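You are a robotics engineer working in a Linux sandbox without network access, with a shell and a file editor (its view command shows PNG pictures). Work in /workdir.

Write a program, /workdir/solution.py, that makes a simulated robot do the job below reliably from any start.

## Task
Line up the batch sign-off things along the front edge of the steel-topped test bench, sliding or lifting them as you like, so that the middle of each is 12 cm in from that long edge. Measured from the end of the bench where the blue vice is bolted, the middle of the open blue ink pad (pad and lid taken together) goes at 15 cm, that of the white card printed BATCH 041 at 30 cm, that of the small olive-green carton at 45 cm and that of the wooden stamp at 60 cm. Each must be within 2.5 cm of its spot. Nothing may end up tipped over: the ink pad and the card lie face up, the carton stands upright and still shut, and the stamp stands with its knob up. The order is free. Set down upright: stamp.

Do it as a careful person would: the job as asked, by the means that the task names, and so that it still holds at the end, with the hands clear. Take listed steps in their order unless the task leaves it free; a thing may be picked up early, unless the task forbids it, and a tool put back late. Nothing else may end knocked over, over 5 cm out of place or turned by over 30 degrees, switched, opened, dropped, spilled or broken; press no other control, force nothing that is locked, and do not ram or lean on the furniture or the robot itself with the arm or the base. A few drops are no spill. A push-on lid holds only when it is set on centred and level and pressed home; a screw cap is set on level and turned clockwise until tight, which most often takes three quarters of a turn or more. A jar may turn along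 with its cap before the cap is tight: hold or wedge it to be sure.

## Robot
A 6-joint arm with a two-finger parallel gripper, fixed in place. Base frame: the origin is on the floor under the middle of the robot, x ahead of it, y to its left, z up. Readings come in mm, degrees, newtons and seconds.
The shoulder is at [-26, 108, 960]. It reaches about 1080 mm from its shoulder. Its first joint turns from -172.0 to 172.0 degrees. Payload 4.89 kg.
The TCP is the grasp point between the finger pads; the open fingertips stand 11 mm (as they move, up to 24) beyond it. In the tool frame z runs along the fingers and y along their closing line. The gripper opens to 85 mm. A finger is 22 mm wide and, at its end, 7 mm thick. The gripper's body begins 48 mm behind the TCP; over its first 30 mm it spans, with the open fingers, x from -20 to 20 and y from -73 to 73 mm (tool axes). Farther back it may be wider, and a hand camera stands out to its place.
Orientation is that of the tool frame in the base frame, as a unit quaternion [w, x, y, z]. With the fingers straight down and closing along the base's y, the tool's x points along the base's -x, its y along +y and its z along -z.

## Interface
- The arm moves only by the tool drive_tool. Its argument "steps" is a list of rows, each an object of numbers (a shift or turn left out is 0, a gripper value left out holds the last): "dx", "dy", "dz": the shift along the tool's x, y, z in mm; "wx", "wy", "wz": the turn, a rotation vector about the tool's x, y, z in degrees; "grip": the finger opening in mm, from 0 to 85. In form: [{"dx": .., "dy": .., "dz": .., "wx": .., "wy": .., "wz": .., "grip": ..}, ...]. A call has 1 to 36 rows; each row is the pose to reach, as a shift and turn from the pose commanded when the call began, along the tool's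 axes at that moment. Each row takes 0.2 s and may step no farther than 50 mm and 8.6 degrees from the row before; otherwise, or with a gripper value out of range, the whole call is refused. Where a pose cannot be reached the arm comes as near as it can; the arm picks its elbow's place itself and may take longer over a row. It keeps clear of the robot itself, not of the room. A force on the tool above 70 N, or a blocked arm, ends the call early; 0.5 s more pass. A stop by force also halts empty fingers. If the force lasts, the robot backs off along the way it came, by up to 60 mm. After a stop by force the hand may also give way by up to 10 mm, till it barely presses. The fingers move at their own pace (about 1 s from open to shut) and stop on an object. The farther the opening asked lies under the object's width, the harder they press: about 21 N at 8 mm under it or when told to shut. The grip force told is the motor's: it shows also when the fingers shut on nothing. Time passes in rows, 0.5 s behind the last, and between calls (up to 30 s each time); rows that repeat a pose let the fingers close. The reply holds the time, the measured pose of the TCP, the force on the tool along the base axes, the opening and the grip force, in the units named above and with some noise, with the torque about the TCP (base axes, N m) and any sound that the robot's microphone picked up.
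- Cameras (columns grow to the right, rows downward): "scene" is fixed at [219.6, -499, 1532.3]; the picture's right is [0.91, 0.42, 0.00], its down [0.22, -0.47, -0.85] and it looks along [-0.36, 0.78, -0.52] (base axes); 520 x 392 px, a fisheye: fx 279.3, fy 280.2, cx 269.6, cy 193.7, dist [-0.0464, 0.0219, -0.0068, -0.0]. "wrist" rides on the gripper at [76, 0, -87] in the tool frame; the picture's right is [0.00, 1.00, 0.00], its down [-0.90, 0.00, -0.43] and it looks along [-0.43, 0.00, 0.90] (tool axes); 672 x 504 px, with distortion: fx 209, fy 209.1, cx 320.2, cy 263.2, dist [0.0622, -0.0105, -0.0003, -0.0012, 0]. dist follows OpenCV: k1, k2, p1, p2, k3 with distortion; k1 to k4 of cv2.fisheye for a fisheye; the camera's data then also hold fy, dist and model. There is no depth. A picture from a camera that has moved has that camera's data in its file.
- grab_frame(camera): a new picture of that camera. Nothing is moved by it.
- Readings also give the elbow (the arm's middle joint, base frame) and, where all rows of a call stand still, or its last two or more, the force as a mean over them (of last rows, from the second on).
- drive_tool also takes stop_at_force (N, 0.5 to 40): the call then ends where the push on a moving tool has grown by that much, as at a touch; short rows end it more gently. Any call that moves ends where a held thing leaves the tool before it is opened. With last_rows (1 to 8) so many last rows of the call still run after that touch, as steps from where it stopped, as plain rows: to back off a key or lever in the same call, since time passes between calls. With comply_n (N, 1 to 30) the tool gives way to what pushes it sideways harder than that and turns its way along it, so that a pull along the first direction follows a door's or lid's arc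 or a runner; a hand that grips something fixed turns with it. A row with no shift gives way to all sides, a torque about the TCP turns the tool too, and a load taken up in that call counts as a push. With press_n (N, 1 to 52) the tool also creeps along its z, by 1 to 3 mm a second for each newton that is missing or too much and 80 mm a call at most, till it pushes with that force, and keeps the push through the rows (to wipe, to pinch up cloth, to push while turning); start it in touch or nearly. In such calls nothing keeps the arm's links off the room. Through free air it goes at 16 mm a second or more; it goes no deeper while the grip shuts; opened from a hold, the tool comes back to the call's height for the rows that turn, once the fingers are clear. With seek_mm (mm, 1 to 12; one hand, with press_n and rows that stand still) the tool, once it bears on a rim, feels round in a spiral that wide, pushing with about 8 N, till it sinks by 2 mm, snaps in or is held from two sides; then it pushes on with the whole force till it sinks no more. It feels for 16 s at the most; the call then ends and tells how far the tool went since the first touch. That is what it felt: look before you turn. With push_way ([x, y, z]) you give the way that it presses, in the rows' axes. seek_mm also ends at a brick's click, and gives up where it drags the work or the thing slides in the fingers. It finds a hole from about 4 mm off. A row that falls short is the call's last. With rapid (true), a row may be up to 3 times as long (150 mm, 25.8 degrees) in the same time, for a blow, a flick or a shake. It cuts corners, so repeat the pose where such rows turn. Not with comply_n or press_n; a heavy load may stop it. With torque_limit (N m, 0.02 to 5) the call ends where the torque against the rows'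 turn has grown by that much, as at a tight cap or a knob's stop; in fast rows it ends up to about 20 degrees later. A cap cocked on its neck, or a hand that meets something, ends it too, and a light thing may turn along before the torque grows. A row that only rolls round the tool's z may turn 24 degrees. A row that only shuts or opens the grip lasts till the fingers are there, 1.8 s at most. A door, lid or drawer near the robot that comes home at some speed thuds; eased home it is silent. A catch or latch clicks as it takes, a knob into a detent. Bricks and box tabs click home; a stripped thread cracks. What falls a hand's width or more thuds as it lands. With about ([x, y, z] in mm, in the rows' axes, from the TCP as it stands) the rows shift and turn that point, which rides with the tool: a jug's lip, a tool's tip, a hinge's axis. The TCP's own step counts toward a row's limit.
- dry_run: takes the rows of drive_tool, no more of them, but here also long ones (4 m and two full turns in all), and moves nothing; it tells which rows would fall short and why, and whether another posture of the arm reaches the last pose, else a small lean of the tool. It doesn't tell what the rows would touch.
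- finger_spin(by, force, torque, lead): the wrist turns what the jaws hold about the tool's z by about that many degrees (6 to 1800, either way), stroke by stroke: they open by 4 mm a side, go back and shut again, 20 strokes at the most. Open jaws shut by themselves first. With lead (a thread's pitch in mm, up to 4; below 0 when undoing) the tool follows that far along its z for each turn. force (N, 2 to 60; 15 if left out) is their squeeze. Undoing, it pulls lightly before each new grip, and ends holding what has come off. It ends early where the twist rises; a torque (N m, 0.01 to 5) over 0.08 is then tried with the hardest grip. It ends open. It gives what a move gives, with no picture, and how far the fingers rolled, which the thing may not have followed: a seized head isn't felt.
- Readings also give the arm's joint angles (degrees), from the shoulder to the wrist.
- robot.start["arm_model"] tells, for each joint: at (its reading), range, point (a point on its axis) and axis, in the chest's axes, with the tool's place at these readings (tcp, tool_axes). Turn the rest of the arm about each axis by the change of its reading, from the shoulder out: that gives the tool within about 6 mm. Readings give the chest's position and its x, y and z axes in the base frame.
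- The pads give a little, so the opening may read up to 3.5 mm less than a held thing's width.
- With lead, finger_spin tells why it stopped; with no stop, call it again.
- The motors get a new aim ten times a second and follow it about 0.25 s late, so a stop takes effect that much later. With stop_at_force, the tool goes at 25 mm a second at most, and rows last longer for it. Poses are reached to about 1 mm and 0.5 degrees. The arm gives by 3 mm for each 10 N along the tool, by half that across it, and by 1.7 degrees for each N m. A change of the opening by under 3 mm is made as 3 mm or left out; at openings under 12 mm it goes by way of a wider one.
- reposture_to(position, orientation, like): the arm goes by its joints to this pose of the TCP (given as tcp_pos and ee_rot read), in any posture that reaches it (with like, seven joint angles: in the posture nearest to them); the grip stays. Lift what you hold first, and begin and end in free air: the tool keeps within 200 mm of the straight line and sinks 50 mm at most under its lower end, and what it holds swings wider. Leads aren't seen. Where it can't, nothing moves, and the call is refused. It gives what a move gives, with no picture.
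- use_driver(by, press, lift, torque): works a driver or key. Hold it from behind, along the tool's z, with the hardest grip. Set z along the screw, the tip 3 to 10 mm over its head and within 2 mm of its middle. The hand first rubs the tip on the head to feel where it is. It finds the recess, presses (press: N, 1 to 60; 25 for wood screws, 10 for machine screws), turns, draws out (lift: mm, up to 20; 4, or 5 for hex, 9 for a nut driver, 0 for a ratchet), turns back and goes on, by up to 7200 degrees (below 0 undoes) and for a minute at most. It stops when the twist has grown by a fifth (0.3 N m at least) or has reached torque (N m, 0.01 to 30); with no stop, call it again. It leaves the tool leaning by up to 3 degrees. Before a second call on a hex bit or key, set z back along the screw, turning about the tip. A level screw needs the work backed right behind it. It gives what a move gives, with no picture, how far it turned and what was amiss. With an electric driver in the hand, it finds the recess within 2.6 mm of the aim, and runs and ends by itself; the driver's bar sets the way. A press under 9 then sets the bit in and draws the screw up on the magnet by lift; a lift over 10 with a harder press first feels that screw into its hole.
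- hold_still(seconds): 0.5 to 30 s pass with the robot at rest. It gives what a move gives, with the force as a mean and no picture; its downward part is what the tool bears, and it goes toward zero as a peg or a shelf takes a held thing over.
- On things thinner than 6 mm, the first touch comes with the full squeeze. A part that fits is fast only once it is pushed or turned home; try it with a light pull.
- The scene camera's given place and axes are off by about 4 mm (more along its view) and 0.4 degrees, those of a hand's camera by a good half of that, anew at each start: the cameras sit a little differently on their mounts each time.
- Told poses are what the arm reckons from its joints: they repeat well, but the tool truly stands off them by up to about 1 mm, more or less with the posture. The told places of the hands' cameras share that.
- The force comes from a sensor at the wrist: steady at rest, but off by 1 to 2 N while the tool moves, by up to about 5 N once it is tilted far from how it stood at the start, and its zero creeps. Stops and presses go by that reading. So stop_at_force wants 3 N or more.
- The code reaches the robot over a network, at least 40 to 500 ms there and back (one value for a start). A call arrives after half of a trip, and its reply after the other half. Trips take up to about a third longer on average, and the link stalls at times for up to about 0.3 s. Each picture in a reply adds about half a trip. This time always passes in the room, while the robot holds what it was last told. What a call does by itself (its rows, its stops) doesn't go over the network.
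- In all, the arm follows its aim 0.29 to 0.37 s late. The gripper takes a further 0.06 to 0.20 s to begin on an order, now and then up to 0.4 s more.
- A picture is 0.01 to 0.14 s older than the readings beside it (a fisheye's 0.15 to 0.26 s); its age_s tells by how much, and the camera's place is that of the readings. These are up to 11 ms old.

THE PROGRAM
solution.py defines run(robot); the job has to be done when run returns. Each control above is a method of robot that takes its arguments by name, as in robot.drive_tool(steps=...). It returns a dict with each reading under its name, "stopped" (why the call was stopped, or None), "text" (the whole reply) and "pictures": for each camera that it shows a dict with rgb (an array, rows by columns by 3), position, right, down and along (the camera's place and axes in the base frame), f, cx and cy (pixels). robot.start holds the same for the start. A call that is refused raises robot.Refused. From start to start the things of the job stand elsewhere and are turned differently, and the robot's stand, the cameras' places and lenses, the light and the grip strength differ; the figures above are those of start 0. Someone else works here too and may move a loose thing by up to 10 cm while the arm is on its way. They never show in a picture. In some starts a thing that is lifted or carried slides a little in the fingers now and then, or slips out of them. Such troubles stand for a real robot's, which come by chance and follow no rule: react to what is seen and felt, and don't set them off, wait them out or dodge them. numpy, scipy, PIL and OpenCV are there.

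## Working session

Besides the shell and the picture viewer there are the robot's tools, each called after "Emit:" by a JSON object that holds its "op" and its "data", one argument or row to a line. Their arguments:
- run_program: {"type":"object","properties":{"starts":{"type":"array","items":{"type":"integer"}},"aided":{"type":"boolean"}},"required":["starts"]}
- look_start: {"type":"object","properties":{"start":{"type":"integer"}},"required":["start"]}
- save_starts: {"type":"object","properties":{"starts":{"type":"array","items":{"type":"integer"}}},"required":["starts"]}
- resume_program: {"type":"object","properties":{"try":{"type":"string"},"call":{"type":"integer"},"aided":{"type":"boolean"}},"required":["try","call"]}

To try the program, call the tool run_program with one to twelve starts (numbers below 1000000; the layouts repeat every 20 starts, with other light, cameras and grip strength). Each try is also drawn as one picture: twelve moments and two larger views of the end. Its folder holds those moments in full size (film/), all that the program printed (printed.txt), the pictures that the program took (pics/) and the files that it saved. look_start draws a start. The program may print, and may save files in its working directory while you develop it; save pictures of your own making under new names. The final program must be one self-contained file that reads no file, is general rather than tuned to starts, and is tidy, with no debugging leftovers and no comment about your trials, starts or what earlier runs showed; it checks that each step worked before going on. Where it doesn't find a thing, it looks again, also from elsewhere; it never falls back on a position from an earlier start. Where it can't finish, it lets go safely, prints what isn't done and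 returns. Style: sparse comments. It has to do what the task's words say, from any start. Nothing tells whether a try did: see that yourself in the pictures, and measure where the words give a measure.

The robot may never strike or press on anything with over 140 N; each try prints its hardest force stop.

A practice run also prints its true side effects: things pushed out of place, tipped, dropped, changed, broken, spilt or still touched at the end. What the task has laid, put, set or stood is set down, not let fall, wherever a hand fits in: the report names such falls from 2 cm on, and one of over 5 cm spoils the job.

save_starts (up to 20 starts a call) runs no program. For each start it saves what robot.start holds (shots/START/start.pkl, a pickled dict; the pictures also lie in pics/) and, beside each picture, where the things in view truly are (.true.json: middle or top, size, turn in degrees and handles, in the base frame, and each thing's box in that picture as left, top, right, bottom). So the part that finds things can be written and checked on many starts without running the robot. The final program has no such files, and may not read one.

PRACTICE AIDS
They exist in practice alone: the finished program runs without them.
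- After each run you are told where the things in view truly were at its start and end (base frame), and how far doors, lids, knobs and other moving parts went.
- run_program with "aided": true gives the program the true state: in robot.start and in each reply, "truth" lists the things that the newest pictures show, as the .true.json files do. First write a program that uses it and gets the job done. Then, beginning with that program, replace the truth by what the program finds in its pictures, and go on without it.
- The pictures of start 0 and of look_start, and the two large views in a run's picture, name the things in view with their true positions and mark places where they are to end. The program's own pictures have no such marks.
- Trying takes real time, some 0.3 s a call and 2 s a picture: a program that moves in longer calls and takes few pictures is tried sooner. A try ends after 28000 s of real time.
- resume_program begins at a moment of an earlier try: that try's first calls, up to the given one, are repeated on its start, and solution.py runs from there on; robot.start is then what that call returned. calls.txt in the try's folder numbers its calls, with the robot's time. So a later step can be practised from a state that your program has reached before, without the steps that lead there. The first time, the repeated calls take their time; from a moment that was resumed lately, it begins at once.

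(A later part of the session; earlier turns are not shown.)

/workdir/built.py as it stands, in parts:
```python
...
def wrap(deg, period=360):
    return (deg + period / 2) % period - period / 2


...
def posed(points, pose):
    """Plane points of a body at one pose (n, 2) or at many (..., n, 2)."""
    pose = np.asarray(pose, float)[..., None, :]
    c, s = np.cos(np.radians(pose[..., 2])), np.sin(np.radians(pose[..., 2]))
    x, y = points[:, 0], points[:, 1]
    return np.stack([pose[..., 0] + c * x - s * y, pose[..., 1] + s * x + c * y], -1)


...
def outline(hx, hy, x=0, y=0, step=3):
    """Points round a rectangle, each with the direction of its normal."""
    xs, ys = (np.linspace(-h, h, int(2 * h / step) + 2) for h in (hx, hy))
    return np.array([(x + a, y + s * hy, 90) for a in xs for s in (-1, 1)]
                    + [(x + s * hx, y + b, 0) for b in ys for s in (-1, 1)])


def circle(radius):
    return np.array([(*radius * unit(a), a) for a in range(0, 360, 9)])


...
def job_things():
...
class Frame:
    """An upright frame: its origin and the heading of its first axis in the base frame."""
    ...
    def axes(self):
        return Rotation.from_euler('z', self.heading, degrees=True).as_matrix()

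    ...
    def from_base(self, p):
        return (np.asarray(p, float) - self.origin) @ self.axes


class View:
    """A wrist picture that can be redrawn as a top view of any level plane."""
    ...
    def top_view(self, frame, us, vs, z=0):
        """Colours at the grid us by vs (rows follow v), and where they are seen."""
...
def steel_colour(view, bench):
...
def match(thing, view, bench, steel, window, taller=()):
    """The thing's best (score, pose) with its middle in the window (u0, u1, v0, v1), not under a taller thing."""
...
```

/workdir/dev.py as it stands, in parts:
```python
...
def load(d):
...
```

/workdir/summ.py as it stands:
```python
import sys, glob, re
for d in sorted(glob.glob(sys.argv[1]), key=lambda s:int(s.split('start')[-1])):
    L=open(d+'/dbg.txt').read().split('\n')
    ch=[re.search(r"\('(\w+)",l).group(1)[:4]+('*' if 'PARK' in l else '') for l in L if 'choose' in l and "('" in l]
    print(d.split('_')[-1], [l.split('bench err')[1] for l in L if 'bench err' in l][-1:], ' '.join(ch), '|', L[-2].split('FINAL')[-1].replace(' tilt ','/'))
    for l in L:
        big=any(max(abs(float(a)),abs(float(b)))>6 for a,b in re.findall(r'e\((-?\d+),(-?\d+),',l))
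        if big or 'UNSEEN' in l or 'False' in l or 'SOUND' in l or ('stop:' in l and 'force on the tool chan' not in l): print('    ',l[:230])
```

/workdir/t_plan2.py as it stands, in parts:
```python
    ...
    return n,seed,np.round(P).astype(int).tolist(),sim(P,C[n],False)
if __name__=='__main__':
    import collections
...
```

Emit:
{"op": "run_program", "data": {
  "starts": [10,11,12,13,14,15,16,17,18,19],
  "aided": true
}}

```text
start 10: the program ran to its end; ended at 228 s after 96 calls; force stops 0; side effects: none; picture: runs/012_start10/film.png
truly, at the start (base frame, mm): ink pad middle [848.0, 275.0, 828.0], turned -110.0 degrees; front of the test bench top [919.0, 142.0, 820.0], turned -135.0 degrees; batch card middle [609.0, 535.0, 821.0], turned -115.0 degrees; small carton middle [707.0, 410.0, 861.0], turned -105.0 degrees; rubber stamp middle [814.0, 130.0, 859.0], turned -95.0 degrees; small carton flap middle [707.0, 411.0, 904.0], turned to -0.0 degrees (shut 0.0, open 100.0)
truly, at the end (base frame, mm): ink pad middle [419.0, 623.0, 828.0], turned -135.0 degrees; front of the test bench top [919.0, 142.0, 820.0], turned -135.0 degrees; batch card middle [524.0, 521.0, 821.0], turned -135.0 degrees; small carton middle [630.0, 413.0, 861.0], turned -134.0 degrees; rubber stamp middle [737.0, 305.0, 859.0], turned -49.0 degrees; vice crank middle [520.0, 789.0, 914.0], turned to 0.0 degrees (shut 0.0, open 2520.0); vice jaw middle [608.0, 877.0, 874.0], slid to 0.0 (shut 0.0, open 28.0); small carton flap middle [630.0, 413.0, 904.0], turned to -0.0 degrees (shut 0.0, open 100.0); bench scale middle [746.0, 767.0, 829.0], turned -45.0 degrees; rejected valve middle [799.0, 566.0, 831.0], turned -37.0 degrees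; reject tray middle [810.0, 569.0, 840.0], turned -135.0 degrees; top bench drawer middle [592.0, 605.0, 615.0], slid to 0.0 (shut 0.0, open 380.0)
truly, parts that move: small carton flap turns from 0 (shut) to 100 (open) degrees: -0 at the start, -0 to -0 on the way, -0 at the end; vice crank turns from 0 (shut) to 2520 (open) degrees: 0 at the start, 0 to 0 on the way, 0 at the end; bench scale tare button slides from 0 (shut) to 2 (open) mm: -0 at the start, -0 to -0 on the way, -0 at the end; vice jaw slides from 0 (shut) to 28 (open) mm: 0 at the start, 0 to 0 on the way, 0 at the end; tally button slides from 0 (shut) to 4 (open) mm: -0 at the start, -0 to -0 on the way, -0 at the end; tally zero button slides from 0 (shut) to 4 (open) mm: -0 at the start, -0 to -0 on the way, -0 at the end; top bench drawer slides from 0 (shut) to 380 (open) mm: 0 at the start, 0 to 0 on the way, 0 at the end; top centre parts drawer slides from 0 (shut) to 110 (open) mm: 0 at the start, 0 to 0 on the way, 0 at the end
The ink pad is in place, 3 mm from its spot.
The batch card is in place, 3 mm from its spot.
The carton is in place, 0 mm from its spot.
The stamp is in place, 3 mm from its spot.

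start 11: the program ran to its end; ended at 1293 s after 572 calls; force stops 0; side effects: none; picture: runs/012_start11/film.png
truly, at the start (base frame, mm): ink pad middle [855.0, 235.0, 828.0], turned -110.0 degrees; batch card middle [630.0, 455.0, 821.0], turned -115.0 degrees; small carton middle [719.0, 350.0, 861.0], turned -105.0 degrees; rubber stamp middle [906.0, 79.0, 859.0], turned -95.0 degrees
truly, at the end (base frame, mm): ink pad middle [855.0, 235.0, 828.0], turned -110.0 degrees; front of the test bench top [990.0, 142.0, 820.0], turned -135.0 degrees; small carton middle [719.0, 350.0, 861.0], turned -105.0 degrees; rubber stamp middle [906.0, 79.0, 859.0], turned -95.0 degrees; small carton flap middle [719.0, 351.0, 904.0], turned to -0.0 degrees (shut 0.0, open 100.0); dust cap middle [1126.0, 328.0, 889.0], turned -135.0 degrees; dust cap middle [1092.0, 362.0, 889.0], turned -135.0 degrees; dust cap middle [1058.0, 396.0, 889.0], turned -135.0 degrees; capped sample valve middle [1126.0, 328.0, 862.0], turned -135.0 degrees; capped sample valve middle [1092.0, 362.0, 862.0], turned -135.0 degrees; capped sample valve middle [1058.0, 396.0, 862.0], turned -135.0 degrees; tally button middle [1243.0, 242.0, 880.0], slid to -0.0 (shut 0.0, open 4.0); sample valve middle [1157.0, 359.0, 862.0], turned -135.0 degrees; sample valve middle [1191.0, 326.0, 862.0], turned -135.0 degrees; sample valve middle [1123.0, 393.0, 862.0], turned -135.0 degrees; tally zero button middle [1262.0, 223.0, 880.0], slid to -0.0 (shut 0.0, open 4.0)
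truly, parts that move: small carton flap turns from 0 (shut) to 100 (open) degrees: -0 at the start, -0 to -0 on the way, -0 at the end; vice crank turns from 0 (shut) to 2520 (open) degrees: 0 at the start, 0 to 0 on the way, 0 at the end; bench scale tare button slides from 0 (shut) to 2 (open) mm: -0 at the start, -0 to -0 on the way, -0 at the end; vice jaw slides from 0 (shut) to 28 (open) mm: 0 at the start, 0 to 0 on the way, 0 at the end; tally button slides from 0 (shut) to 4 (open) mm: -0 at the start, -0 to -0 on the way, -0 at the end; tally zero button slides from 0 (shut) to 4 (open) mm: -0 at the start, -0 to -0 on the way, -0 at the end; top bench drawer slides from 0 (shut) to 380 (open) mm: 0 at the start, 0 to 0 on the way, 0 at the end; gauge lifting knob slides from 0 (shut) to 40 (open) mm: -0 at the start, -0 to -0 on the way, -0 at the end
Not done: the ink pad is 537 mm from its spot.
Not done: the batch card is 211 mm from its spot.
Not done: the carton is 65 mm from its spot.
Not done: the stamp is 250 mm from its spot.

start 12: the program ran to its end; ended at 275 s after 111 calls; force stops 0; side effects: none; picture: runs/012_start12/film.png
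truly, at the start (base frame, mm): ink pad middle [792.0, 227.0, 828.0], turned -110.0 degrees; front of the test bench top [919.0, 71.0, 820.0], turned -135.0 degrees; batch card middle [582.0, 387.0, 821.0], turned -115.0 degrees; small carton middle [707.0, 340.0, 861.0], turned -105.0 degrees; rubber stamp middle [884.0, 16.0, 859.0], turned -95.0 degrees; small carton flap middle [707.0, 340.0, 904.0], turned to -0.0 degrees (shut 0.0, open 100.0); vice crank middle [520.0, 718.0, 914.0], turned to 0.0 degrees (shut 0.0, open 2520.0); bench scale tare button middle [724.0, 597.0, 839.0], slid to -0.0 (shut 0.0, open 2.0)
truly, at the end (base frame, mm): ink pad middle [418.0, 554.0, 828.0], turned -135.0 degrees; batch card middle [521.0, 449.0, 821.0], turned -133.0 degrees; small carton middle [629.0, 343.0, 861.0], turned -135.0 degrees; rubber stamp middle [732.0, 239.0, 859.0], turned -44.0 degrees; vice crank middle [520.0, 718.0, 914.0], turned to 0.0 degrees (shut 0.0, open 2520.0); vice jaw middle [608.0, 807.0, 874.0], slid to 0.0 (shut 0.0, open 28.0); small carton flap middle [629.0, 344.0, 904.0], turned to -0.0 degrees (shut 0.0, open 100.0); bench scale middle [746.0, 697.0, 829.0], turned -45.0 degrees; rejected valve middle [799.0, 495.0, 831.0], turned -37.0 degrees; reject tray middle [810.0, 499.0, 840.0], turned -135.0 degrees
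truly, parts that move: small carton flap turns from 0 (shut) to 100 (open) degrees: -0 at the start, -0 to -0 on the way, -0 at the end; vice crank turns from 0 (shut) to 2520 (open) degrees: 0 at the start, 0 to 0 on the way, 0 at the end; bench scale tare button slides from 0 (shut) to 2 (open) mm: -0 at the start, -0 to -0 on the way, -0 at the end; vice jaw slides from 0 (shut) to 28 (open) mm: 0 at the start, 0 to 0 on the way, 0 at the end; tally button slides from 0 (shut) to 4 (open) mm: -0 at the start, -0 to -0 on the way, -0 at the end; tally zero button slides from 0 (shut) to 4 (open) mm: -0 at the start, -0 to -0 on the way, -0 at the end; gauge lifting knob slides from 0 (shut) to 40 (open) mm: -0 at the start, -0 to -0 on the way, -0 at the end
The ink pad is in place, 1 mm from its spot.
The batch card is in place, 4 mm from its spot.
The carton is in place, 1 mm from its spot.
The stamp is in place, 4 mm from its spot.

start 13: the program ran to its end; ended at 260 s after 100 calls; force stops 0; side effects: none; picture: runs/012_start13/film.png
truly, at the start (base frame, mm): ink pad middle [827.0, 333.0, 828.0], turned -110.0 degrees; front of the test bench top [955.0, 177.0, 820.0], turned -135.0 degrees; batch card middle [650.0, 597.0, 821.0], turned -115.0 degrees; small carton middle [758.0, 502.0, 861.0], turned -105.0 degrees; rubber stamp middle [862.0, 176.0, 859.0], turned -95.0 degrees
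truly, at the end (base frame, mm): ink pad middle [454.0, 660.0, 828.0], turned -135.0 degrees; front of the test bench top [955.0, 177.0, 820.0], turned -135.0 degrees; batch card middle [562.0, 550.0, 821.0], turned -135.0 degrees; small carton middle [664.0, 445.0, 861.0], turned -135.0 degrees; vice crank middle [555.0, 824.0, 914.0], turned to 0.0 degrees (shut 0.0, open 2520.0); vice jaw middle [644.0, 913.0, 874.0], slid to 0.0 (shut 0.0, open 28.0); small carton flap middle [664.0, 445.0, 904.0], turned to -0.0 degrees (shut 0.0, open 100.0); bench scale middle [781.0, 803.0, 829.0], turned -45.0 degrees; rejected valve middle [822.0, 627.0, 831.0], turned -40.0 degrees; rejected valve middle [835.0, 601.0, 831.0], turned -37.0 degrees; reject tray middle [845.0, 605.0, 840.0], turned -135.0 degrees
truly, parts that move: small carton flap turns from 0 (shut) to 100 (open) degrees: -0 at the start, -0 to -0 on the way, -0 at the end; vice crank turns from 0 (shut) to 2520 (open) degrees: 0 at the start, 0 to 0 on the way, 0 at the end; bench scale tare button slides from 0 (shut) to 2 (open) mm: -0 at the start, -0 to -0 on the way, -0 at the end; vice jaw slides from 0 (shut) to 28 (open) mm: 0 at the start, 0 to 0 on the way, 0 at the end; tally button slides from 0 (shut) to 4 (open) mm: -0 at the start, -0 to -0 on the way, -0 at the end
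The ink pad is in place, 1 mm from its spot.
The batch card is in place, 1 mm from its spot.
The carton is in place, 3 mm from its spot.
The stamp is in place, 4 mm from its spot.

start 14: the program ran to its end; ended at 214 s after 96 calls; force stops 0; side effects: none; picture: runs/012_start14/film.png
truly, at the start (base frame, mm): ink pad middle [756.0, 332.0, 828.0], turned -110.0 degrees; front of the test bench top [884.0, 177.0, 820.0], turned -135.0 degrees; batch card middle [590.0, 610.0, 821.0], turned -115.0 degrees; small carton middle [672.0, 445.0, 861.0], turned -105.0 degrees; rubber stamp middle [823.0, 209.0, 859.0], turned -95.0 degrees
truly, at the end (base frame, mm): ink pad middle [382.0, 659.0, 828.0], turned -136.0 degrees; batch card middle [489.0, 555.0, 821.0], turned -136.0 degrees; small carton middle [594.0, 447.0, 861.0], turned -135.0 degrees; vice crank middle [484.0, 824.0, 914.0], turned to 0.0 degrees (shut 0.0, open 2520.0); vice jaw middle [573.0, 913.0, 874.0], slid to 0.0 (shut 0.0, open 28.0); bench scale tare button middle [689.0, 703.0, 839.0], slid to -0.0 (shut 0.0, open 2.0); small carton flap middle [594.0, 447.0, 904.0], turned to -0.0 degrees (shut 0.0, open 100.0); bench scale middle [711.0, 803.0, 829.0], turned -45.0 degrees; rejected valve middle [751.0, 627.0, 831.0], turned -40.0 degrees; rejected valve middle [764.0, 601.0, 831.0], turned -37.0 degrees; reject tray middle [774.0, 605.0, 840.0], turned -135.0 degrees
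truly, parts that move: small carton flap turns from 0 (shut) to 100 (open) degrees: -0 at the start, -0 to -0 on the way, -0 at the end; bench scale tare button slides from 0 (shut) to 2 (open) mm: -0 at the start, -0 to -0 on the way, -0 at the end; vice crank turns from 0 (shut) to 2520 (open) degrees: 0 at the start, 0 to 0 on the way, 0 at the end; vice jaw slides from 0 (shut) to 28 (open) mm: 0 at the start, 0 to 0 on the way, 0 at the end; tally button slides from 0 (shut) to 4 (open) mm: -0 at the start, -0 to -0 on the way, -0 at the end; tally zero button slides from 0 (shut) to 4 (open) mm: -0 at the start, -0 to -0 on the way, -0 at the end
The ink pad is in place, 1 mm from its spot.
The batch card is in place, 4 mm from its spot.
The carton is in place, 1 mm from its spot.
The stamp is in place, 4 mm from its spot.

start 15: the program ran to its end; ended at 216 s after 98 calls; force stops 0; side effects: none; picture: runs/012_start15/film.png
truly, at the start (base frame, mm): ink pad middle [721.0, 297.0, 828.0], turned -110.0 degrees; front of the test bench top [849.0, 141.0, 820.0], turned -135.0 degrees; batch card middle [566.0, 588.0, 821.0], turned -115.0 degrees; small carton middle [636.0, 483.0, 861.0], turned -105.0 degrees; rubber stamp middle [805.0, 155.0, 859.0], turned -95.0 degrees
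truly, at the end (base frame, mm): ink pad middle [349.0, 623.0, 828.0], turned -135.0 degrees; front of the test bench top [849.0, 141.0, 820.0], turned -135.0 degrees; batch card middle [454.0, 519.0, 821.0], turned -136.0 degrees; small carton middle [557.0, 412.0, 861.0], turned -135.0 degrees; rubber stamp middle [667.0, 302.0, 859.0], turned -49.0 degrees; vice crank middle [449.0, 788.0, 914.0], turned to 0.0 degrees (shut 0.0, open 2520.0); vice jaw middle [538.0, 877.0, 874.0], slid to 0.0 (shut 0.0, open 28.0); small carton flap middle [557.0, 413.0, 904.0], turned to 0.1 degrees (shut 0.0, open 100.0); bench scale middle [675.0, 767.0, 829.0], turned -45.0 degrees; rejected valve middle [716.0, 592.0, 831.0], turned -40.0 degrees; rejected valve middle [729.0, 566.0, 831.0], turned -37.0 degrees; reject tray middle [739.0, 569.0, 840.0], turned -135.0 degrees
truly, parts that move: small carton flap turns from 0 (shut) to 100 (open) degrees: -0 at the start, -0 to 0.1 on the way, 0.1 at the end; bench scale tare button slides from 0 (shut) to 2 (open) mm: -0 at the start, -0 to -0 on the way, -0 at the end; vice crank turns from 0 (shut) to 2520 (open) degrees: 0 at the start, 0 to 0 on the way, 0 at the end; vice jaw slides from 0 (shut) to 28 (open) mm: 0 at the start, 0 to 0 on the way, 0 at the end; tally button slides from 0 (shut) to 4 (open) mm: -0 at the start, -0 to -0 on the way, -0 at the end; tally zero button slides from 0 (shut) to 4 (open) mm: -0 at the start, -0 to -0 on the way, -0 at the end
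The ink pad is in place, 2 mm from its spot.
The batch card is in place, 4 mm from its spot.
The carton is in place, 3 mm from its spot.
The stamp is in place, 4 mm from its spot.

start 16: the program ran to its end; ended at 248 s after 118 calls; force stops 0; side effects: none; picture: runs/012_start16/film.png
truly, at the start (base frame, mm): ink pad middle [827.0, 333.0, 828.0], turned -110.0 degrees; front of the test bench top [955.0, 177.0, 820.0], turned -135.0 degrees; batch card middle [623.0, 576.0, 821.0], turned -115.0 degrees; small carton middle [742.0, 446.0, 861.0], turned -105.0 degrees; rubber stamp middle [905.0, 143.0, 859.0], turned -95.0 degrees
truly, at the end (base frame, mm): ink pad middle [452.0, 660.0, 828.0], turned -135.0 degrees; front of the test bench top [955.0, 177.0, 820.0], turned -135.0 degrees; batch card middle [556.0, 554.0, 821.0], turned -135.0 degrees; small carton middle [663.0, 450.0, 861.0], turned -135.0 degrees; rubber stamp middle [773.0, 340.0, 859.0], turned -46.0 degrees; vice crank middle [555.0, 824.0, 914.0], turned to 0.0 degrees (shut 0.0, open 2520.0); vice jaw middle [644.0, 913.0, 874.0], slid to 0.0 (shut 0.0, open 28.0); small carton flap middle [663.0, 451.0, 904.0], turned to -0.0 degrees (shut 0.0, open 100.0); bench scale middle [781.0, 803.0, 829.0], turned -45.0 degrees; rejected valve middle [835.0, 601.0, 831.0], turned -37.0 degrees; reject tray middle [845.0, 605.0, 840.0], turned -135.0 degrees; top bench drawer middle [628.0, 641.0, 615.0], slid to 0.0 (shut 0.0, open 380.0)
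truly, parts that move: small carton flap turns from 0 (shut) to 100 (open) degrees: -0 at the start, -0 to -0 on the way, -0 at the end; vice crank turns from 0 (shut) to 2520 (open) degrees: 0 at the start, 0 to 0 on the way, 0 at the end; bench scale tare button slides from 0 (shut) to 2 (open) mm: -0 at the start, -0 to -0 on the way, -0 at the end; vice jaw slides from 0 (shut) to 28 (open) mm: 0 at the start, 0 to 0 on the way, 0 at the end; tally button slides from 0 (shut) to 4 (open) mm: -0 at the start, -0 to -0 on the way, -0 at the end; tally zero button slides from 0 (shut) to 4 (open) mm: -0 at the start, -0 to -0 on the way, -0 at the end; top bench drawer slides from 0 (shut) to 380 (open) mm: 0 at the start, 0 to 0 on the way, 0 at the end
The ink pad is in place, 0 mm from its spot.
The batch card is in place, 7 mm from its spot.
The carton is in place, 4 mm from its spot.
The stamp is in place, 4 mm from its spot.

start 17: the program ran to its end; ended at 232 s after 109 calls; force stops 0; side effects: none; picture: runs/012_start17/film.png
truly, at the start (base frame, mm): ink pad middle [792.0, 226.0, 828.0], turned -110.0 degrees; front of the test bench top [919.0, 71.0, 820.0], turned -135.0 degrees; batch card middle [606.0, 415.0, 821.0], turned -115.0 degrees; small carton middle [729.0, 383.0, 861.0], turned -105.0 degrees; rubber stamp middle [745.0, 91.0, 859.0], turned -95.0 degrees; small carton flap middle [729.0, 383.0, 904.0], turned to -0.0 degrees (shut 0.0, open 100.0); reject tray middle [810.0, 499.0, 840.0], turned -135.0 degrees; rejected valve middle [800.0, 495.0, 831.0], turned -37.0 degrees; rejected valve middle [787.0, 521.0, 831.0], turned -40.0 degrees; bench scale tare button middle [724.0, 597.0, 839.0],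 slid to -0.0 (shut 0.0, open 2.0); pass tray middle [902.0, 407.0, 840.0], turned -135.0 degrees; passed valve middle [880.0, 434.0, 831.0], turned -53.0 degrees
truly, at the end (base frame, mm): ink pad middle [421.0, 552.0, 828.0], turned -135.0 degrees; batch card middle [524.0, 448.0, 821.0], turned -134.0 degrees; small carton middle [629.0, 343.0, 861.0], turned -135.0 degrees; vice crank middle [520.0, 718.0, 914.0], turned to 0.0 degrees (shut 0.0, open 2520.0); vice jaw middle [609.0, 807.0, 874.0], slid to 0.0 (shut 0.0, open 28.0); bench scale tare button middle [724.0, 597.0, 839.0], slid to -0.0 (shut 0.0, open 2.0); small carton flap middle [630.0, 343.0, 904.0], turned to 0.1 degrees (shut 0.0, open 100.0); bench scale middle [746.0, 697.0, 829.0], turned -45.0 degrees; rejected valve middle [787.0, 521.0, 831.0], turned -40.0 degrees; rejected valve middle [800.0, 495.0, 831.0], turned -37.0 degrees; reject tray middle [810.0, 499.0, 840.0], turned -135.0 degrees
truly, parts that move: small carton flap turns from 0 (shut) to 100 (open) degrees: -0 at the start, -0 to 0.1 on the way, 0.1 at the end; bench scale tare button slides from 0 (shut) to 2 (open) mm: -0 at the start, -0 to -0 on the way, -0 at the end; vice crank turns from 0 (shut) to 2520 (open) degrees: 0 at the start, 0 to 0 on the way, 0 at the end; vice jaw slides from 0 (shut) to 28 (open) mm: 0 at the start, 0 to 0 on the way, 0 at the end
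The ink pad is in place, 3 mm from its spot.
The batch card is in place, 4 mm from its spot.
The carton is in place, 2 mm from its spot.
The stamp is in place, 6 mm from its spot.

start 18: the program ran to its end; ended at 212 s after 100 calls; force stops 0; side effects: none; picture: runs/012_start18/film.png
truly, at the start (base frame, mm): ink pad middle [810.0, 378.0, 828.0], turned -110.0 degrees; front of the test bench top [919.0, 212.0, 820.0], turned -135.0 degrees; batch card middle [621.0, 666.0, 821.0], turned -115.0 degrees; small carton middle [701.0, 504.0, 861.0], turned -105.0 degrees; rubber stamp middle [844.0, 209.0, 859.0], turned -95.0 degrees; small carton flap middle [701.0, 504.0, 904.0], turned to -0.0 degrees (shut 0.0, open 100.0)
truly, at the end (base frame, mm): ink pad middle [419.0, 694.0, 828.0], turned -135.0 degrees; front of the test bench top [919.0, 212.0, 820.0], turned -135.0 degrees; batch card middle [525.0, 593.0, 821.0], turned -134.0 degrees; small carton middle [630.0, 486.0, 861.0], turned -135.0 degrees; rubber stamp middle [742.0, 374.0, 859.0], turned -49.0 degrees; vice crank middle [520.0, 859.0, 914.0], turned to 0.0 degrees (shut 0.0, open 2520.0); vice jaw middle [608.0, 948.0, 874.0], slid to 0.0 (shut 0.0, open 28.0); small carton flap middle [630.0, 486.0, 904.0], turned to -0.0 degrees (shut 0.0, open 100.0); bench scale middle [746.0, 838.0, 829.0], turned -45.0 degrees; rejected valve middle [799.0, 636.0, 831.0], turned -37.0 degrees; reject tray middle [810.0, 640.0, 840.0], turned -135.0 degrees; top bench drawer middle [592.0, 676.0, 615.0], slid to 0.0 (shut 0.0, open 380.0)
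truly, parts that move: small carton flap turns from 0 (shut) to 100 (open) degrees: -0 at the start, -0 to -0 on the way, -0 at the end; bench scale tare button slides from 0 (shut) to 2 (open) mm: -0 at the start, -0 to -0 on the way, -0 at the end; vice crank turns from 0 (shut) to 2520 (open) degrees: 0 at the start, 0 to 0 on the way, 0 at the end; vice jaw slides from 0 (shut) to 28 (open) mm: 0 at the start, 0 to 0 on the way, 0 at the end; tally button slides from 0 (shut) to 4 (open) mm: -0 at the start, -0 to -0 on the way, -0 at the end; tally zero button slides from 0 (shut) to 4 (open) mm: -0 at the start, -0 to -0 on the way, -0 at the end; top bench drawer slides from 0 (shut) to 380 (open) mm: 0 at the start, 0 to 0 on the way, 0 at the end; top left parts drawer slides from 0 (shut) to 110 (open) mm: 0 at the start, 0 to 0 on the way, 0 at the end
The ink pad is in place, 2 mm from its spot.
The batch card is in place, 5 mm from its spot.
The carton is in place, 3 mm from its spot.
The stamp is in place, 7 mm from its spot.

start 19: the program ran to its end; ended at 270 s after 114 calls; force stops 0; side effects: none; picture: runs/012_start19/film.png
truly, at the start (base frame, mm): ink pad middle [795.0, 265.0, 828.0], turned -110.0 degrees; front of the test bench top [884.0, 106.0, 820.0], turned -135.0 degrees; batch card middle [554.0, 520.0, 821.0], turned -115.0 degrees; small carton middle [672.0, 375.0, 861.0], turned -105.0 degrees; rubber stamp middle [834.0, 93.0, 859.0], turned -95.0 degrees; small carton flap middle [672.0, 375.0, 904.0], turned to -0.0 degrees (shut 0.0, open 100.0)
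truly, at the end (base frame, mm): ink pad middle [384.0, 589.0, 828.0], turned -135.0 degrees; batch card middle [491.0, 489.0, 821.0], turned -135.0 degrees; small carton middle [594.0, 380.0, 861.0], turned -135.0 degrees; vice crank middle [484.0, 753.0, 914.0], turned to 0.0 degrees (shut 0.0, open 2520.0); vice jaw middle [573.0, 842.0, 874.0], slid to 0.0 (shut 0.0, open 28.0); small carton flap middle [594.0, 380.0, 904.0], turned to 0.1 degrees (shut 0.0, open 100.0); bench scale middle [711.0, 732.0, 829.0], turned -45.0 degrees; rejected valve middle [764.0, 530.0, 831.0], turned -37.0 degrees; reject tray middle [774.0, 534.0, 840.0], turned -135.0 degrees
truly, parts that move: small carton flap turns from 0 (shut) to 100 (open) degrees: -0 at the start, -0 to 0.1 on the way, 0.1 at the end; vice crank turns from 0 (shut) to 2520 (open) degrees: 0 at the start, 0 to 0 on the way, 0 at the end; bench scale tare button slides from 0 (shut) to 2 (open) mm: -0 at the start, -0 to -0 on the way, -0 at the end; vice jaw slides from 0 (shut) to 28 (open) mm: 0 at the start, 0 to 0 on the way, 0 at the end; tally button slides from 0 (shut) to 4 (open) mm: -0 at the start, -0 to -0 on the way, -0 at the end; tally zero button slides from 0 (shut) to 4 (open) mm: -0 at the start, -0 to -0 on the way, -0 at the end; top left parts drawer slides from 0 (shut) to 110 (open) mm: 0 at the start, 0 to 0 on the way, 0 at the end; gauge lifting knob slides from 0 (shut) to 40 (open) mm: -0 at the start, -0 to -0 on the way, -0 at the end
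The ink pad is in place, 2 mm from its spot.
The batch card is in place, 8 mm from its spot.
The carton is in place, 4 mm from its spot.
The stamp is in place, 5 mm from its spot.
```

```bash
cd /workdir && python3 summ.py 'runs/012_*'
```

```text
start10 [' [ 3.3 -3.  -1.1] -0.01 side 0.3 rise -2.5'] ink batc cart stam |  ink pad 7/0 | batch card 3/0 | carton 5/0 | stamp 7/0 pics 25 cpu 9
      53  135.2     stop: stopped in row 4: the held thing left the too [523.1, 519.5, 874.4] [0.4, 0.1, -0.8] 56.3
start11 [' [ 3.2 -6.3 -0.7] -0.01 side -1.9 rise -0.0'] batc* batc* batc* batc* batc* batc* batc* batc* batc* batc* batc* batc* batc* batc* batc* batc* batc* batc* batc* batc* batc* batc* batc* batc* batc* batc* batc* batc* batc* batc* batc* batc* batc* batc* batc* batc* batc* batc* batc* batc* |  ink pad 539/0 | batch card 207/0 | carton 70/0 | stamp 253/0 pics 169 cpu 54
      34   91.6     stop: stopped in row 19: the held thing left the to [538.6, 717.9, 841.9] [0.6, -5.5, 4.0] 56.8
start12 [' [ 3.3 -2.9 -1.1] 0.01 side -1.4 rise -2.3'] batc* ink batc cart stam |  ink pad 5/0 | batch card 4/0 | carton 4/0 | stamp 3/0 pics 29 cpu 10
      27   74.9     stop: stopped in row 4: the held thing left the too [644.9, 465.0, 876.0] [0.5, -0.3, -0.7] 56.5
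      68  177.7     stop: stopped in row 4: the held thing left the too [521.6, 448.8, 875.1] [-0.5, -0.1, 0.1] 56.1
start13 [' [ 3.7 -6.4 -1.1] 0.0 side 2.5 rise -0.6'] ink batc cart stam |  ink pad 5/0 | batch card 9/0 | carton 8/0 | stamp 9/0 pics 27 cpu 9
      55  150.7     stop: stopped in row 4: the held thing left the too [556.9, 550.9, 877.9] [-0.4, 0.0, -0.5] 56.1
start14 [' [ 3.6 -4.  -1.2] -0.04 side 0.7 rise -1.5'] ink batc cart stam |  ink pad 6/0 | batch card 4/0 | carton 6/0 | stamp 8/0 pics 25 cpu 9
      53  128.2     stop: stopped in row 4: the held thing left the too [487.2, 553.3, 875.3] [0.8, -0.3, -0.3] 56.0
start15 [' [ 3.2 -4.  -1.7] -0.06 side -0.1 rise 2.7'] ink batc cart stam |  ink pad 6/0 | batch card 4/0 | carton 5/0 | stamp 9/0 pics 26 cpu 9
      55  129.6     stop: stopped in row 4: the held thing left the too [451.6, 516.8, 870.1] [0.4, -0.2, -0.2] 56.5
start16 [' [ 2.  -3.4 -1.1] -0.01 side 0.0 rise 0.4'] batc* ink ink batc cart stam |  ink pad 5/0 | batch card 6/0 | carton 3/0 | stamp 7/0 pics 32 cpu 11
      30   71.8     stop: stopped in row 4: the held thing left the too [685.9, 583.4, 878.1] [0.3, -0.1, -0.1] 55.7
      41   88.7 approach False ink pad [589  76 117] e(-2,1,-0)
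      75  166.4     stop: stopped in row 4: the held thing left the too [556.3, 554.4, 870.1] [-0.4, 0.0, 0.0] 55.7
start17 [' [ 4.2 -1.8 -1.1] -0.07 side -0.2 rise 2.8'] batc* ink batc cart stam |  ink pad 8/0 | batch card 5/0 | carton 4/0 | stamp 10/0 pics 28 cpu 10
      25   61.9     stop: stopped in row 4: the held thing left the too [634.8, 499.5, 876.4] [-0.1, -0.4, 0.7] 56.4
      66  151.2     stop: stopped in row 4: the held thing left the too [523.1, 447.8, 875.7] [-0.3, 0.3, 0.3] 56.4
start18 [' [ 3.9 -0.5 -0.9] -0.06 side 1.4 rise 6.0'] ink batc cart stam |  ink pad 6/0 | batch card 2/0 | carton 2/0 | stamp 10/0 pics 27 cpu 10
      57  130.8     stop: stopped in row 4: the held thing left the too [525.1, 590.2, 874.0] [-0.1, 0.1, 0.1] 56.2
start19 [' [ 2.8 -2.  -1.2] -0.05 side -0.2 rise 3.7'] ink batc cart stam stam |  ink pad 5/0 | batch card 3/0 | carton 2/0 | stamp 2/0 pics 30 cpu 10
      54  138.6     stop: stopped in row 4: the held thing left the too [487.9, 484.8, 874.0] [-0.2, -0.8, 0.0] 55.8
      89  212.3     stop: stopped in row 6: the held thing left the too [794.7, 149.0, 895.4] [-0.5, 0.2, 0.4] 19.7
```

```bash
cd /workdir && head -22 runs/012_start11/dbg.txt | cut -c1-210; sed -n '/^2[89] /p;/^3[0-6] /p' runs/012_start11/states.txt | cut -c1-150; ls runs/012_start11/pics | head -40 | tr '\n' ' '
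```

```text
  8   14.0 bench err [ 3.2 -6.3 -0.6] -0.01 side -1.9 rise 0.0
 14   34.0     stop: stopped in row 10: the force on the tool chan [414.9, 595.0, 844.0] [-0.1, -0.3, 0.5] 29.6
 15   36.7 bench err [ 3.2 -6.3 -0.7] -0.01 side -1.9 rise -0.0
 22   48.7 survey ink pad [688 104 115] e(2,-3,-0) | batch card [370 100  19] e(-1,-3,-1) | carton [508  89  30] e(0,-3,-0) | stamp [833  29 126] e(1,-4,-4)
 22   48.7 choose 0.6s ('batch card', 0, 56, [[370, 100, 19], [80, 240, 94]]) PARK for ink pad
 27   62.5 approach True batch card [370 100  19] e(-1,-3,-1)
 30   71.5     stop: stopped in row 21: the force on the tool chan [628.1, 452.8, 842.4] [0.0, -0.7, 1.2] 56.0
 32   80.5   TRUE batch card [374.  97.  20.   0.   0.] -> [279. 143.  44.   0.   0.]
 33   87.0   TRUE batch card [279. 143.  44.   0.   0.] -> [176. 190.  70.   0.   0.]
 34   91.6     stop: stopped in row 19: the held thing left the to [538.6, 717.9, 841.9] [0.6, -5.5, 4.0] 56.8
 34   91.6   TRUE batch card [176. 190.  70.   0.   0.] -> [115. 220.  84.   0.   0.]
 35   94.3   TRUE batch card [115. 220.  84.   0.   0.] -> [119. 219.  85.   0.   0.]
 42  106.4 survey ink pad [688 104 115] e(2,-3,-0) | batch card [116 223  85] e(0,-2,-0) | carton [508  89  29] e(0,-3,-1) | stamp [833  29 127] e(1,-4,-3)
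 42  106.4 choose 0.6s ('batch card', 0, 56, [[116, 223, 85], [76, 233, 100]]) PARK for ink pad
 45  114.1 approach True batch card [116 224  85] e(0,-2,-0)
 48  123.0     stop: stopped in row 18: the force on the tool chan [535.1, 720.9, 857.8] [0.0, -0.9, 1.7] 56.0
 56  137.1 survey ink pad [687 104 115] e(2,-3,-0) | batch card [116 223  85] e(1,-2,-0) | carton [508  89  29] e(0,-3,-1) | stamp [833  29 126] e(1,-4,-4)
 56  137.1 choose 0.6s ('batch card', 0, 56, [[116, 223, 85], [76, 233, 100]]) PARK for ink pad
 58  143.6 approach True batch card [116 224  84] e(0,-2,-1)
 61  152.9     stop: stopped in row 19: the force on the tool chan [536.0, 720.7, 857.9] [0.0, 0.2, 0.4] 56.0
 69  166.9 survey ink pad [688 104 115] e(2,-3,-0) | batch card [116 223  85] e(0,-2,-0) | carton [509  89  30] e(1,-2,-0) | stamp [833  29 126] e(1,-4,-4)
 69  166.9 choose 0.6s ('batch card', 0, 56, [[116, 223, 85], [76, 233, 100]]) PARK for ink pad
28 64.1 1 [372.9  93.6 129.2] [-0.4, -0.2, -0.5] 56.0 0.0  []
29 65.8 4 [373.9  93.3 129.2] [-0.2, 0.8, -0.5] 56.0 0.0  []
30 71.5 22 [374.3  94.   22.4] [0.0, -0.7, 1.2] 56.0 0.1 stopped in row 21: the force on the tool []
31 73.9 8 [374.6  94.4  21.9] [-0.8, -1.3, 13.9] 56.8 3.8  []
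32 80.5 28 [278.6 141.3  21.8] [1.2, -4.6, 12.3] 57.2 4.8  []
33 87.0 28 [176.6 188.4  21.5] [1.5, -4.6, 15.4] 57.2 5.2  []
34 91.6 28 [123.5 218.1  21.9] [0.6, -5.5, 4.0] 56.8 0.0 stopped in row 19: the held thing left t []
35 94.3 9 [120.2 219.6 127.7] [0.1, -0.1, -1.0] 56.0 0.0  []
36 96.4 6 [134.9 217.8 199. ] [-0.1, -0.3, -0.8] 56.0 0.1  []
000_scene.json 000_scene.png 000_wrist.json 000_wrist.png 002_wrist.json 002_wrist.png 005_wrist.json 005_wrist.png 007_wrist.json 007_wrist.png 010_wrist.json 010_wrist.png 013_wrist.json 013_wrist.png 024_wrist.json 024_wrist.png 027_wrist.json 027_wrist.png 030_wrist.json 030_wrist.png 033_wrist.json 033_wrist.png 035_wrist.json 035_wrist.png 052_wrist.json 052_wrist.png 055_wrist.json 055_wrist.png 057_wrist.json 057_wrist.png 061_wrist.json 061_wrist.png 070_wrist.json 070_wrist.png 073_wrist.json 073_wrist.png 075_wrist.json 075_wrist.png 078_wrist.json 078_wrist.png 
```

```bash
cd /workdir && python3 - <<'E'
import json,glob,pickle,cv2
from built import *
fr=Frame(np.r_[191,615,820.],-45)
T={}
for n in (0,1,4,8,19):
  for f in glob.glob(f'shots/{n}/pics/*.true.json'):
    t=json.load(open(f))
    for x in (t if isinstance(t,list) else t.get('things',t)): T[x['name']]=x
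for k,x in T.items():
    if 'vice' in k or 'scale' in k or 'tray' in k: print(k, fr.from_base(x['centre']).round(), x.get('size'), x.get('yaw'), x.get('foot_top_z'), [fr.from_base(h).round() for h in x.get('handles',[])])
P=pickle.load(open('runs/012_start11/pics.pkl','rb'))
ims=[]
for p in P:
    if p[0] in (6,37,45): ims.append(cv2.imdecode(p[4],1)[...,::-1])
print([p[0] for p in P][:16])
cv2.imwrite('view/a.png',np.hstack(ims[-2:]))
E
```

```text
vice crank [110. 305.  94.] None None None [array([110., 285., 113.])]
[2, 4, 6, 8, 10, 18, 20, 22, 24, 26, 38, 40, 42, 45, 52, 54]
```

View /workdir/view/a.png

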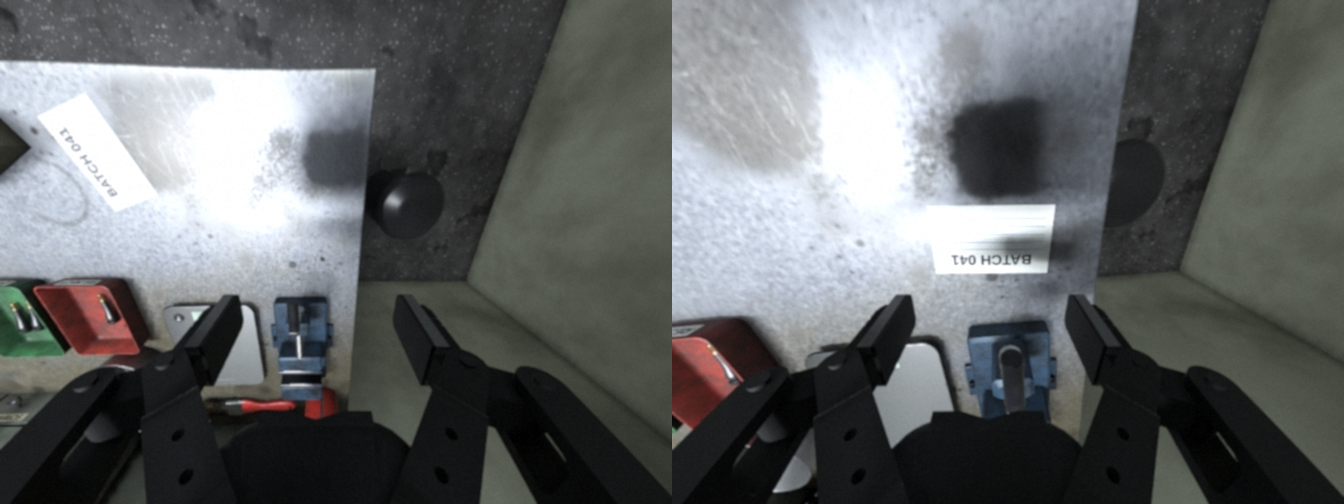

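```bash
cd /workdir && cat > t_bias.py <<'E'
import pickle, glob, sys, re
from multiprocessing import Pool
from built import *
C={0:(191,615),1:(191,615),4:(191,615),8:(191,615),19:(191,615),2:(191,686),14:(191,686),3:(262,686),13:(262,686),16:(262,686),5:(262,615),6:(226,651),7:(226,651),9:(226,651),10:(226,651),11:(297,651),12:(226,580),17:(226,580),15:(156,650),18:(226,721)}
TN={'ink pad':'ink pad','batch card':'batch card','carton':'small carton','stamp':'rubber stamp'}
def views(d):
    n=int(d.split('start')[-1]); fr=Frame(np.r_[C[n%20],820.],-45)
    for k,(call,poses,seen,cam,png,o,h,side,rise,tint) in enumerate(pickle.load(open(d+'/pics.pkl','rb'))[:36]):
        if tint is None: continue
        v=View(cam|{'rgb':cv2.imdecode(png,1)}); v.position+=(0,0,rise+0.9)-side*v.axes[0]
        c=steel_colour(v,fr)
        yield call,v,fr,tint*(160 if c is None else c[1]),poses,seen
def one(a):
    d,which=a; out=[]
    for call,v,fr,steel,poses,seen in views(d):
        eye=fr.from_base(v.position)
        for t in job_things():
            p=poses[t.name]
            if t.name not in which or p is None or TN[t.name] not in seen: continue
            rad=p[:2]-eye[:2]; sl=np.hypot(*rad)/(eye[2]-t.looks[0][1])
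            if sl>t.slant*1.3: continue
            s,q=match(t,v,fr,steel,np.repeat(p[:2],2)+(-25,25,-25,25))
            e=(np.nan,)*3 if q is None else ((q[:2]-p[:2])@rad/np.hypot(*rad), np.hypot(*(q-p[:3])[:2]), wrap(q[2]-p[2],t.period))
            out.append((t.name,d,call,eye[2],sl,s,*e))
    return out
if __name__=='__main__':
    which=sys.argv[2].split(',')
    with Pool() as p: R=sum(p.map(one,[(d,which) for g in sys.argv[1].split(',') for d in glob.glob(g)]),[])
    pickle.dump(R,open('bias.pkl','wb'))
    for t in job_things():
        A=np.array([r[3:] for r in R if r[0]==t.name])
        if not len(A): continue
        for zl,zh in((0,165),(165,205),(205,230),(230,999)):
          for lo,hi in((0,.35),(.35,.7),(.7,1),(1,2)):
            B=A[(A[:,0]>=zl)&(A[:,0]<zh)&(A[:,1]>=lo)&(A[:,1]<hi)]
            if len(B)<3: continue
            G=B[B[:,2]>=t.sure]
            if len(G): print(t.name,f'z{zl} sl{lo} n{len(B)} ok{len(G)} score {np.median(B[:,2]):.2f} rad {G[:,3].mean():.1f}±{G[:,3].std():.1f} max {G[:,4].max():.1f} turn {G[:,5].std():.1f}/{abs(G[:,5]).max():.0f}')
E
time OMP_NUM_THREADS=1 python3 t_bias.py 'runs/007_*,runs/012_*' 'ink pad,batch card,carton,stamp'
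```

```text
ink pad z0 sl0.35 n10 ok1 score 0.00 rad 1.6±0.0 max 1.7 turn 0.0/0
ink pad z205 sl0.35 n43 ok24 score 0.90 rad 0.7±1.6 max 4.0 turn 0.2/0
ink pad z230 sl0 n70 ok70 score 0.96 rad 0.1±1.7 max 4.1 turn 0.3/1
ink pad z230 sl0.35 n78 ok71 score 0.83 rad 0.3±1.3 max 4.2 turn 0.3/1
ink pad z230 sl0.7 n16 ok8 score 0.36 rad -0.4±1.4 max 4.9 turn 0.6/1
ink pad z230 sl1 n84 ok22 score 0.00 rad 1.2±2.5 max 5.8 turn 0.3/1
batch card z205 sl0 n14 ok13 score 0.70 rad 1.0±2.2 max 4.6 turn 0.3/1
batch card z205 sl0.35 n42 ok22 score 0.58 rad 0.3±1.9 max 5.1 turn 0.4/1
batch card z230 sl0 n63 ok63 score 0.78 rad -0.2±1.8 max 3.8 turn 0.3/1
batch card z230 sl0.35 n76 ok72 score 0.93 rad 1.1±0.9 max 4.7 turn 0.4/1
batch card z230 sl0.7 n36 ok33 score 0.82 rad 1.9±1.3 max 6.1 turn 0.3/1
batch card z230 sl1 n96 ok54 score 0.56 rad 2.9±1.4 max 5.9 turn 0.4/1
carton z165 sl0.35 n6 ok6 score 0.80 rad 0.9±1.7 max 3.6 turn 0.3/1
carton z165 sl0.7 n3 ok3 score 0.86 rad 0.3±0.6 max 1.0 turn 0.1/0
carton z205 sl0.35 n19 ok19 score 0.85 rad 1.1±1.9 max 5.9 turn 0.4/1
carton z230 sl0 n74 ok74 score 0.89 rad -0.1±1.7 max 3.6 turn 0.3/1
carton z230 sl0.35 n14 ok13 score 0.89 rad 0.8±1.7 max 4.4 turn 0.5/1
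carton z230 sl0.7 n68 ok67 score 0.87 rad 1.4±1.4 max 6.1 turn 0.4/1
carton z230 sl1 n25 ok23 score 0.89 rad 2.7±1.8 max 6.5 turn 0.3/1
stamp z165 sl0.35 n10 ok10 score 0.79 rad 4.2±1.1 max 6.5 turn 3.1/5
stamp z205 sl0.35 n27 ok22 score 0.82 rad 4.1±1.8 max 7.8 turn 1.1/2
stamp z230 sl0 n133 ok133 score 0.83 rad -0.6±1.8 max 4.2 turn 5.5/61
stamp z230 sl0.35 n17 ok7 score 0.57 rad 3.8±2.5 max 6.6 turn 13.3/34
real	0m22.067s
user	0m40.610s
sys	0m0.589s
```

```bash
cd /workdir && cat > t_zoom.py <<'E'
from t_bias import *
ims=[]
for d in ('runs/012_start12','runs/012_start14','runs/012_start18'):
    row=[]
    for call,v,fr,steel,poses,seen in views(d):
        eye=fr.from_base(v.position); p=poses['stamp']
        sl=np.hypot(*(p[:2]-eye[:2]))/(eye[2]-61)
        if 'rubber stamp' in seen and eye[2]<230 and sl<1.6 and len(row)<3:
            us,vs=(np.arange(c-70,c+70,.35) for c in p[:2])
            rgb,_=v.top_view(fr,us,vs,61); im=np.ascontiguousarray(rgb[...,::-1].clip(0,255).astype(np.uint8))
            def draw(pts,z,col):
                q=eye[:2]+(posed(pts,p[:3])-eye[:2])*(eye[2]-61)/(eye[2]-z)
                for a in (q-(us[0],vs[0]))/.35: cv2.circle(im,tuple(a.astype(int)),1,col,-1)
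            draw(circle(16),61,(0,255,0)); draw(outline(30.5,15),24,(255,0,0)); draw(outline(31,16),0,(0,0,255))
            cv2.putText(im,'%.2f z%.0f'%(sl,eye[2]),(5,15),0,.5,(0,255,255)); row.append(im[:399,:399])
    ims.append(np.hstack(row+[np.zeros((399,399,3),np.uint8)]*(3-len(row))))
cv2.imwrite('view/a.png',np.vstack(ims[:2]))
E
python3 t_zoom.py
```

```text
(no output)
```

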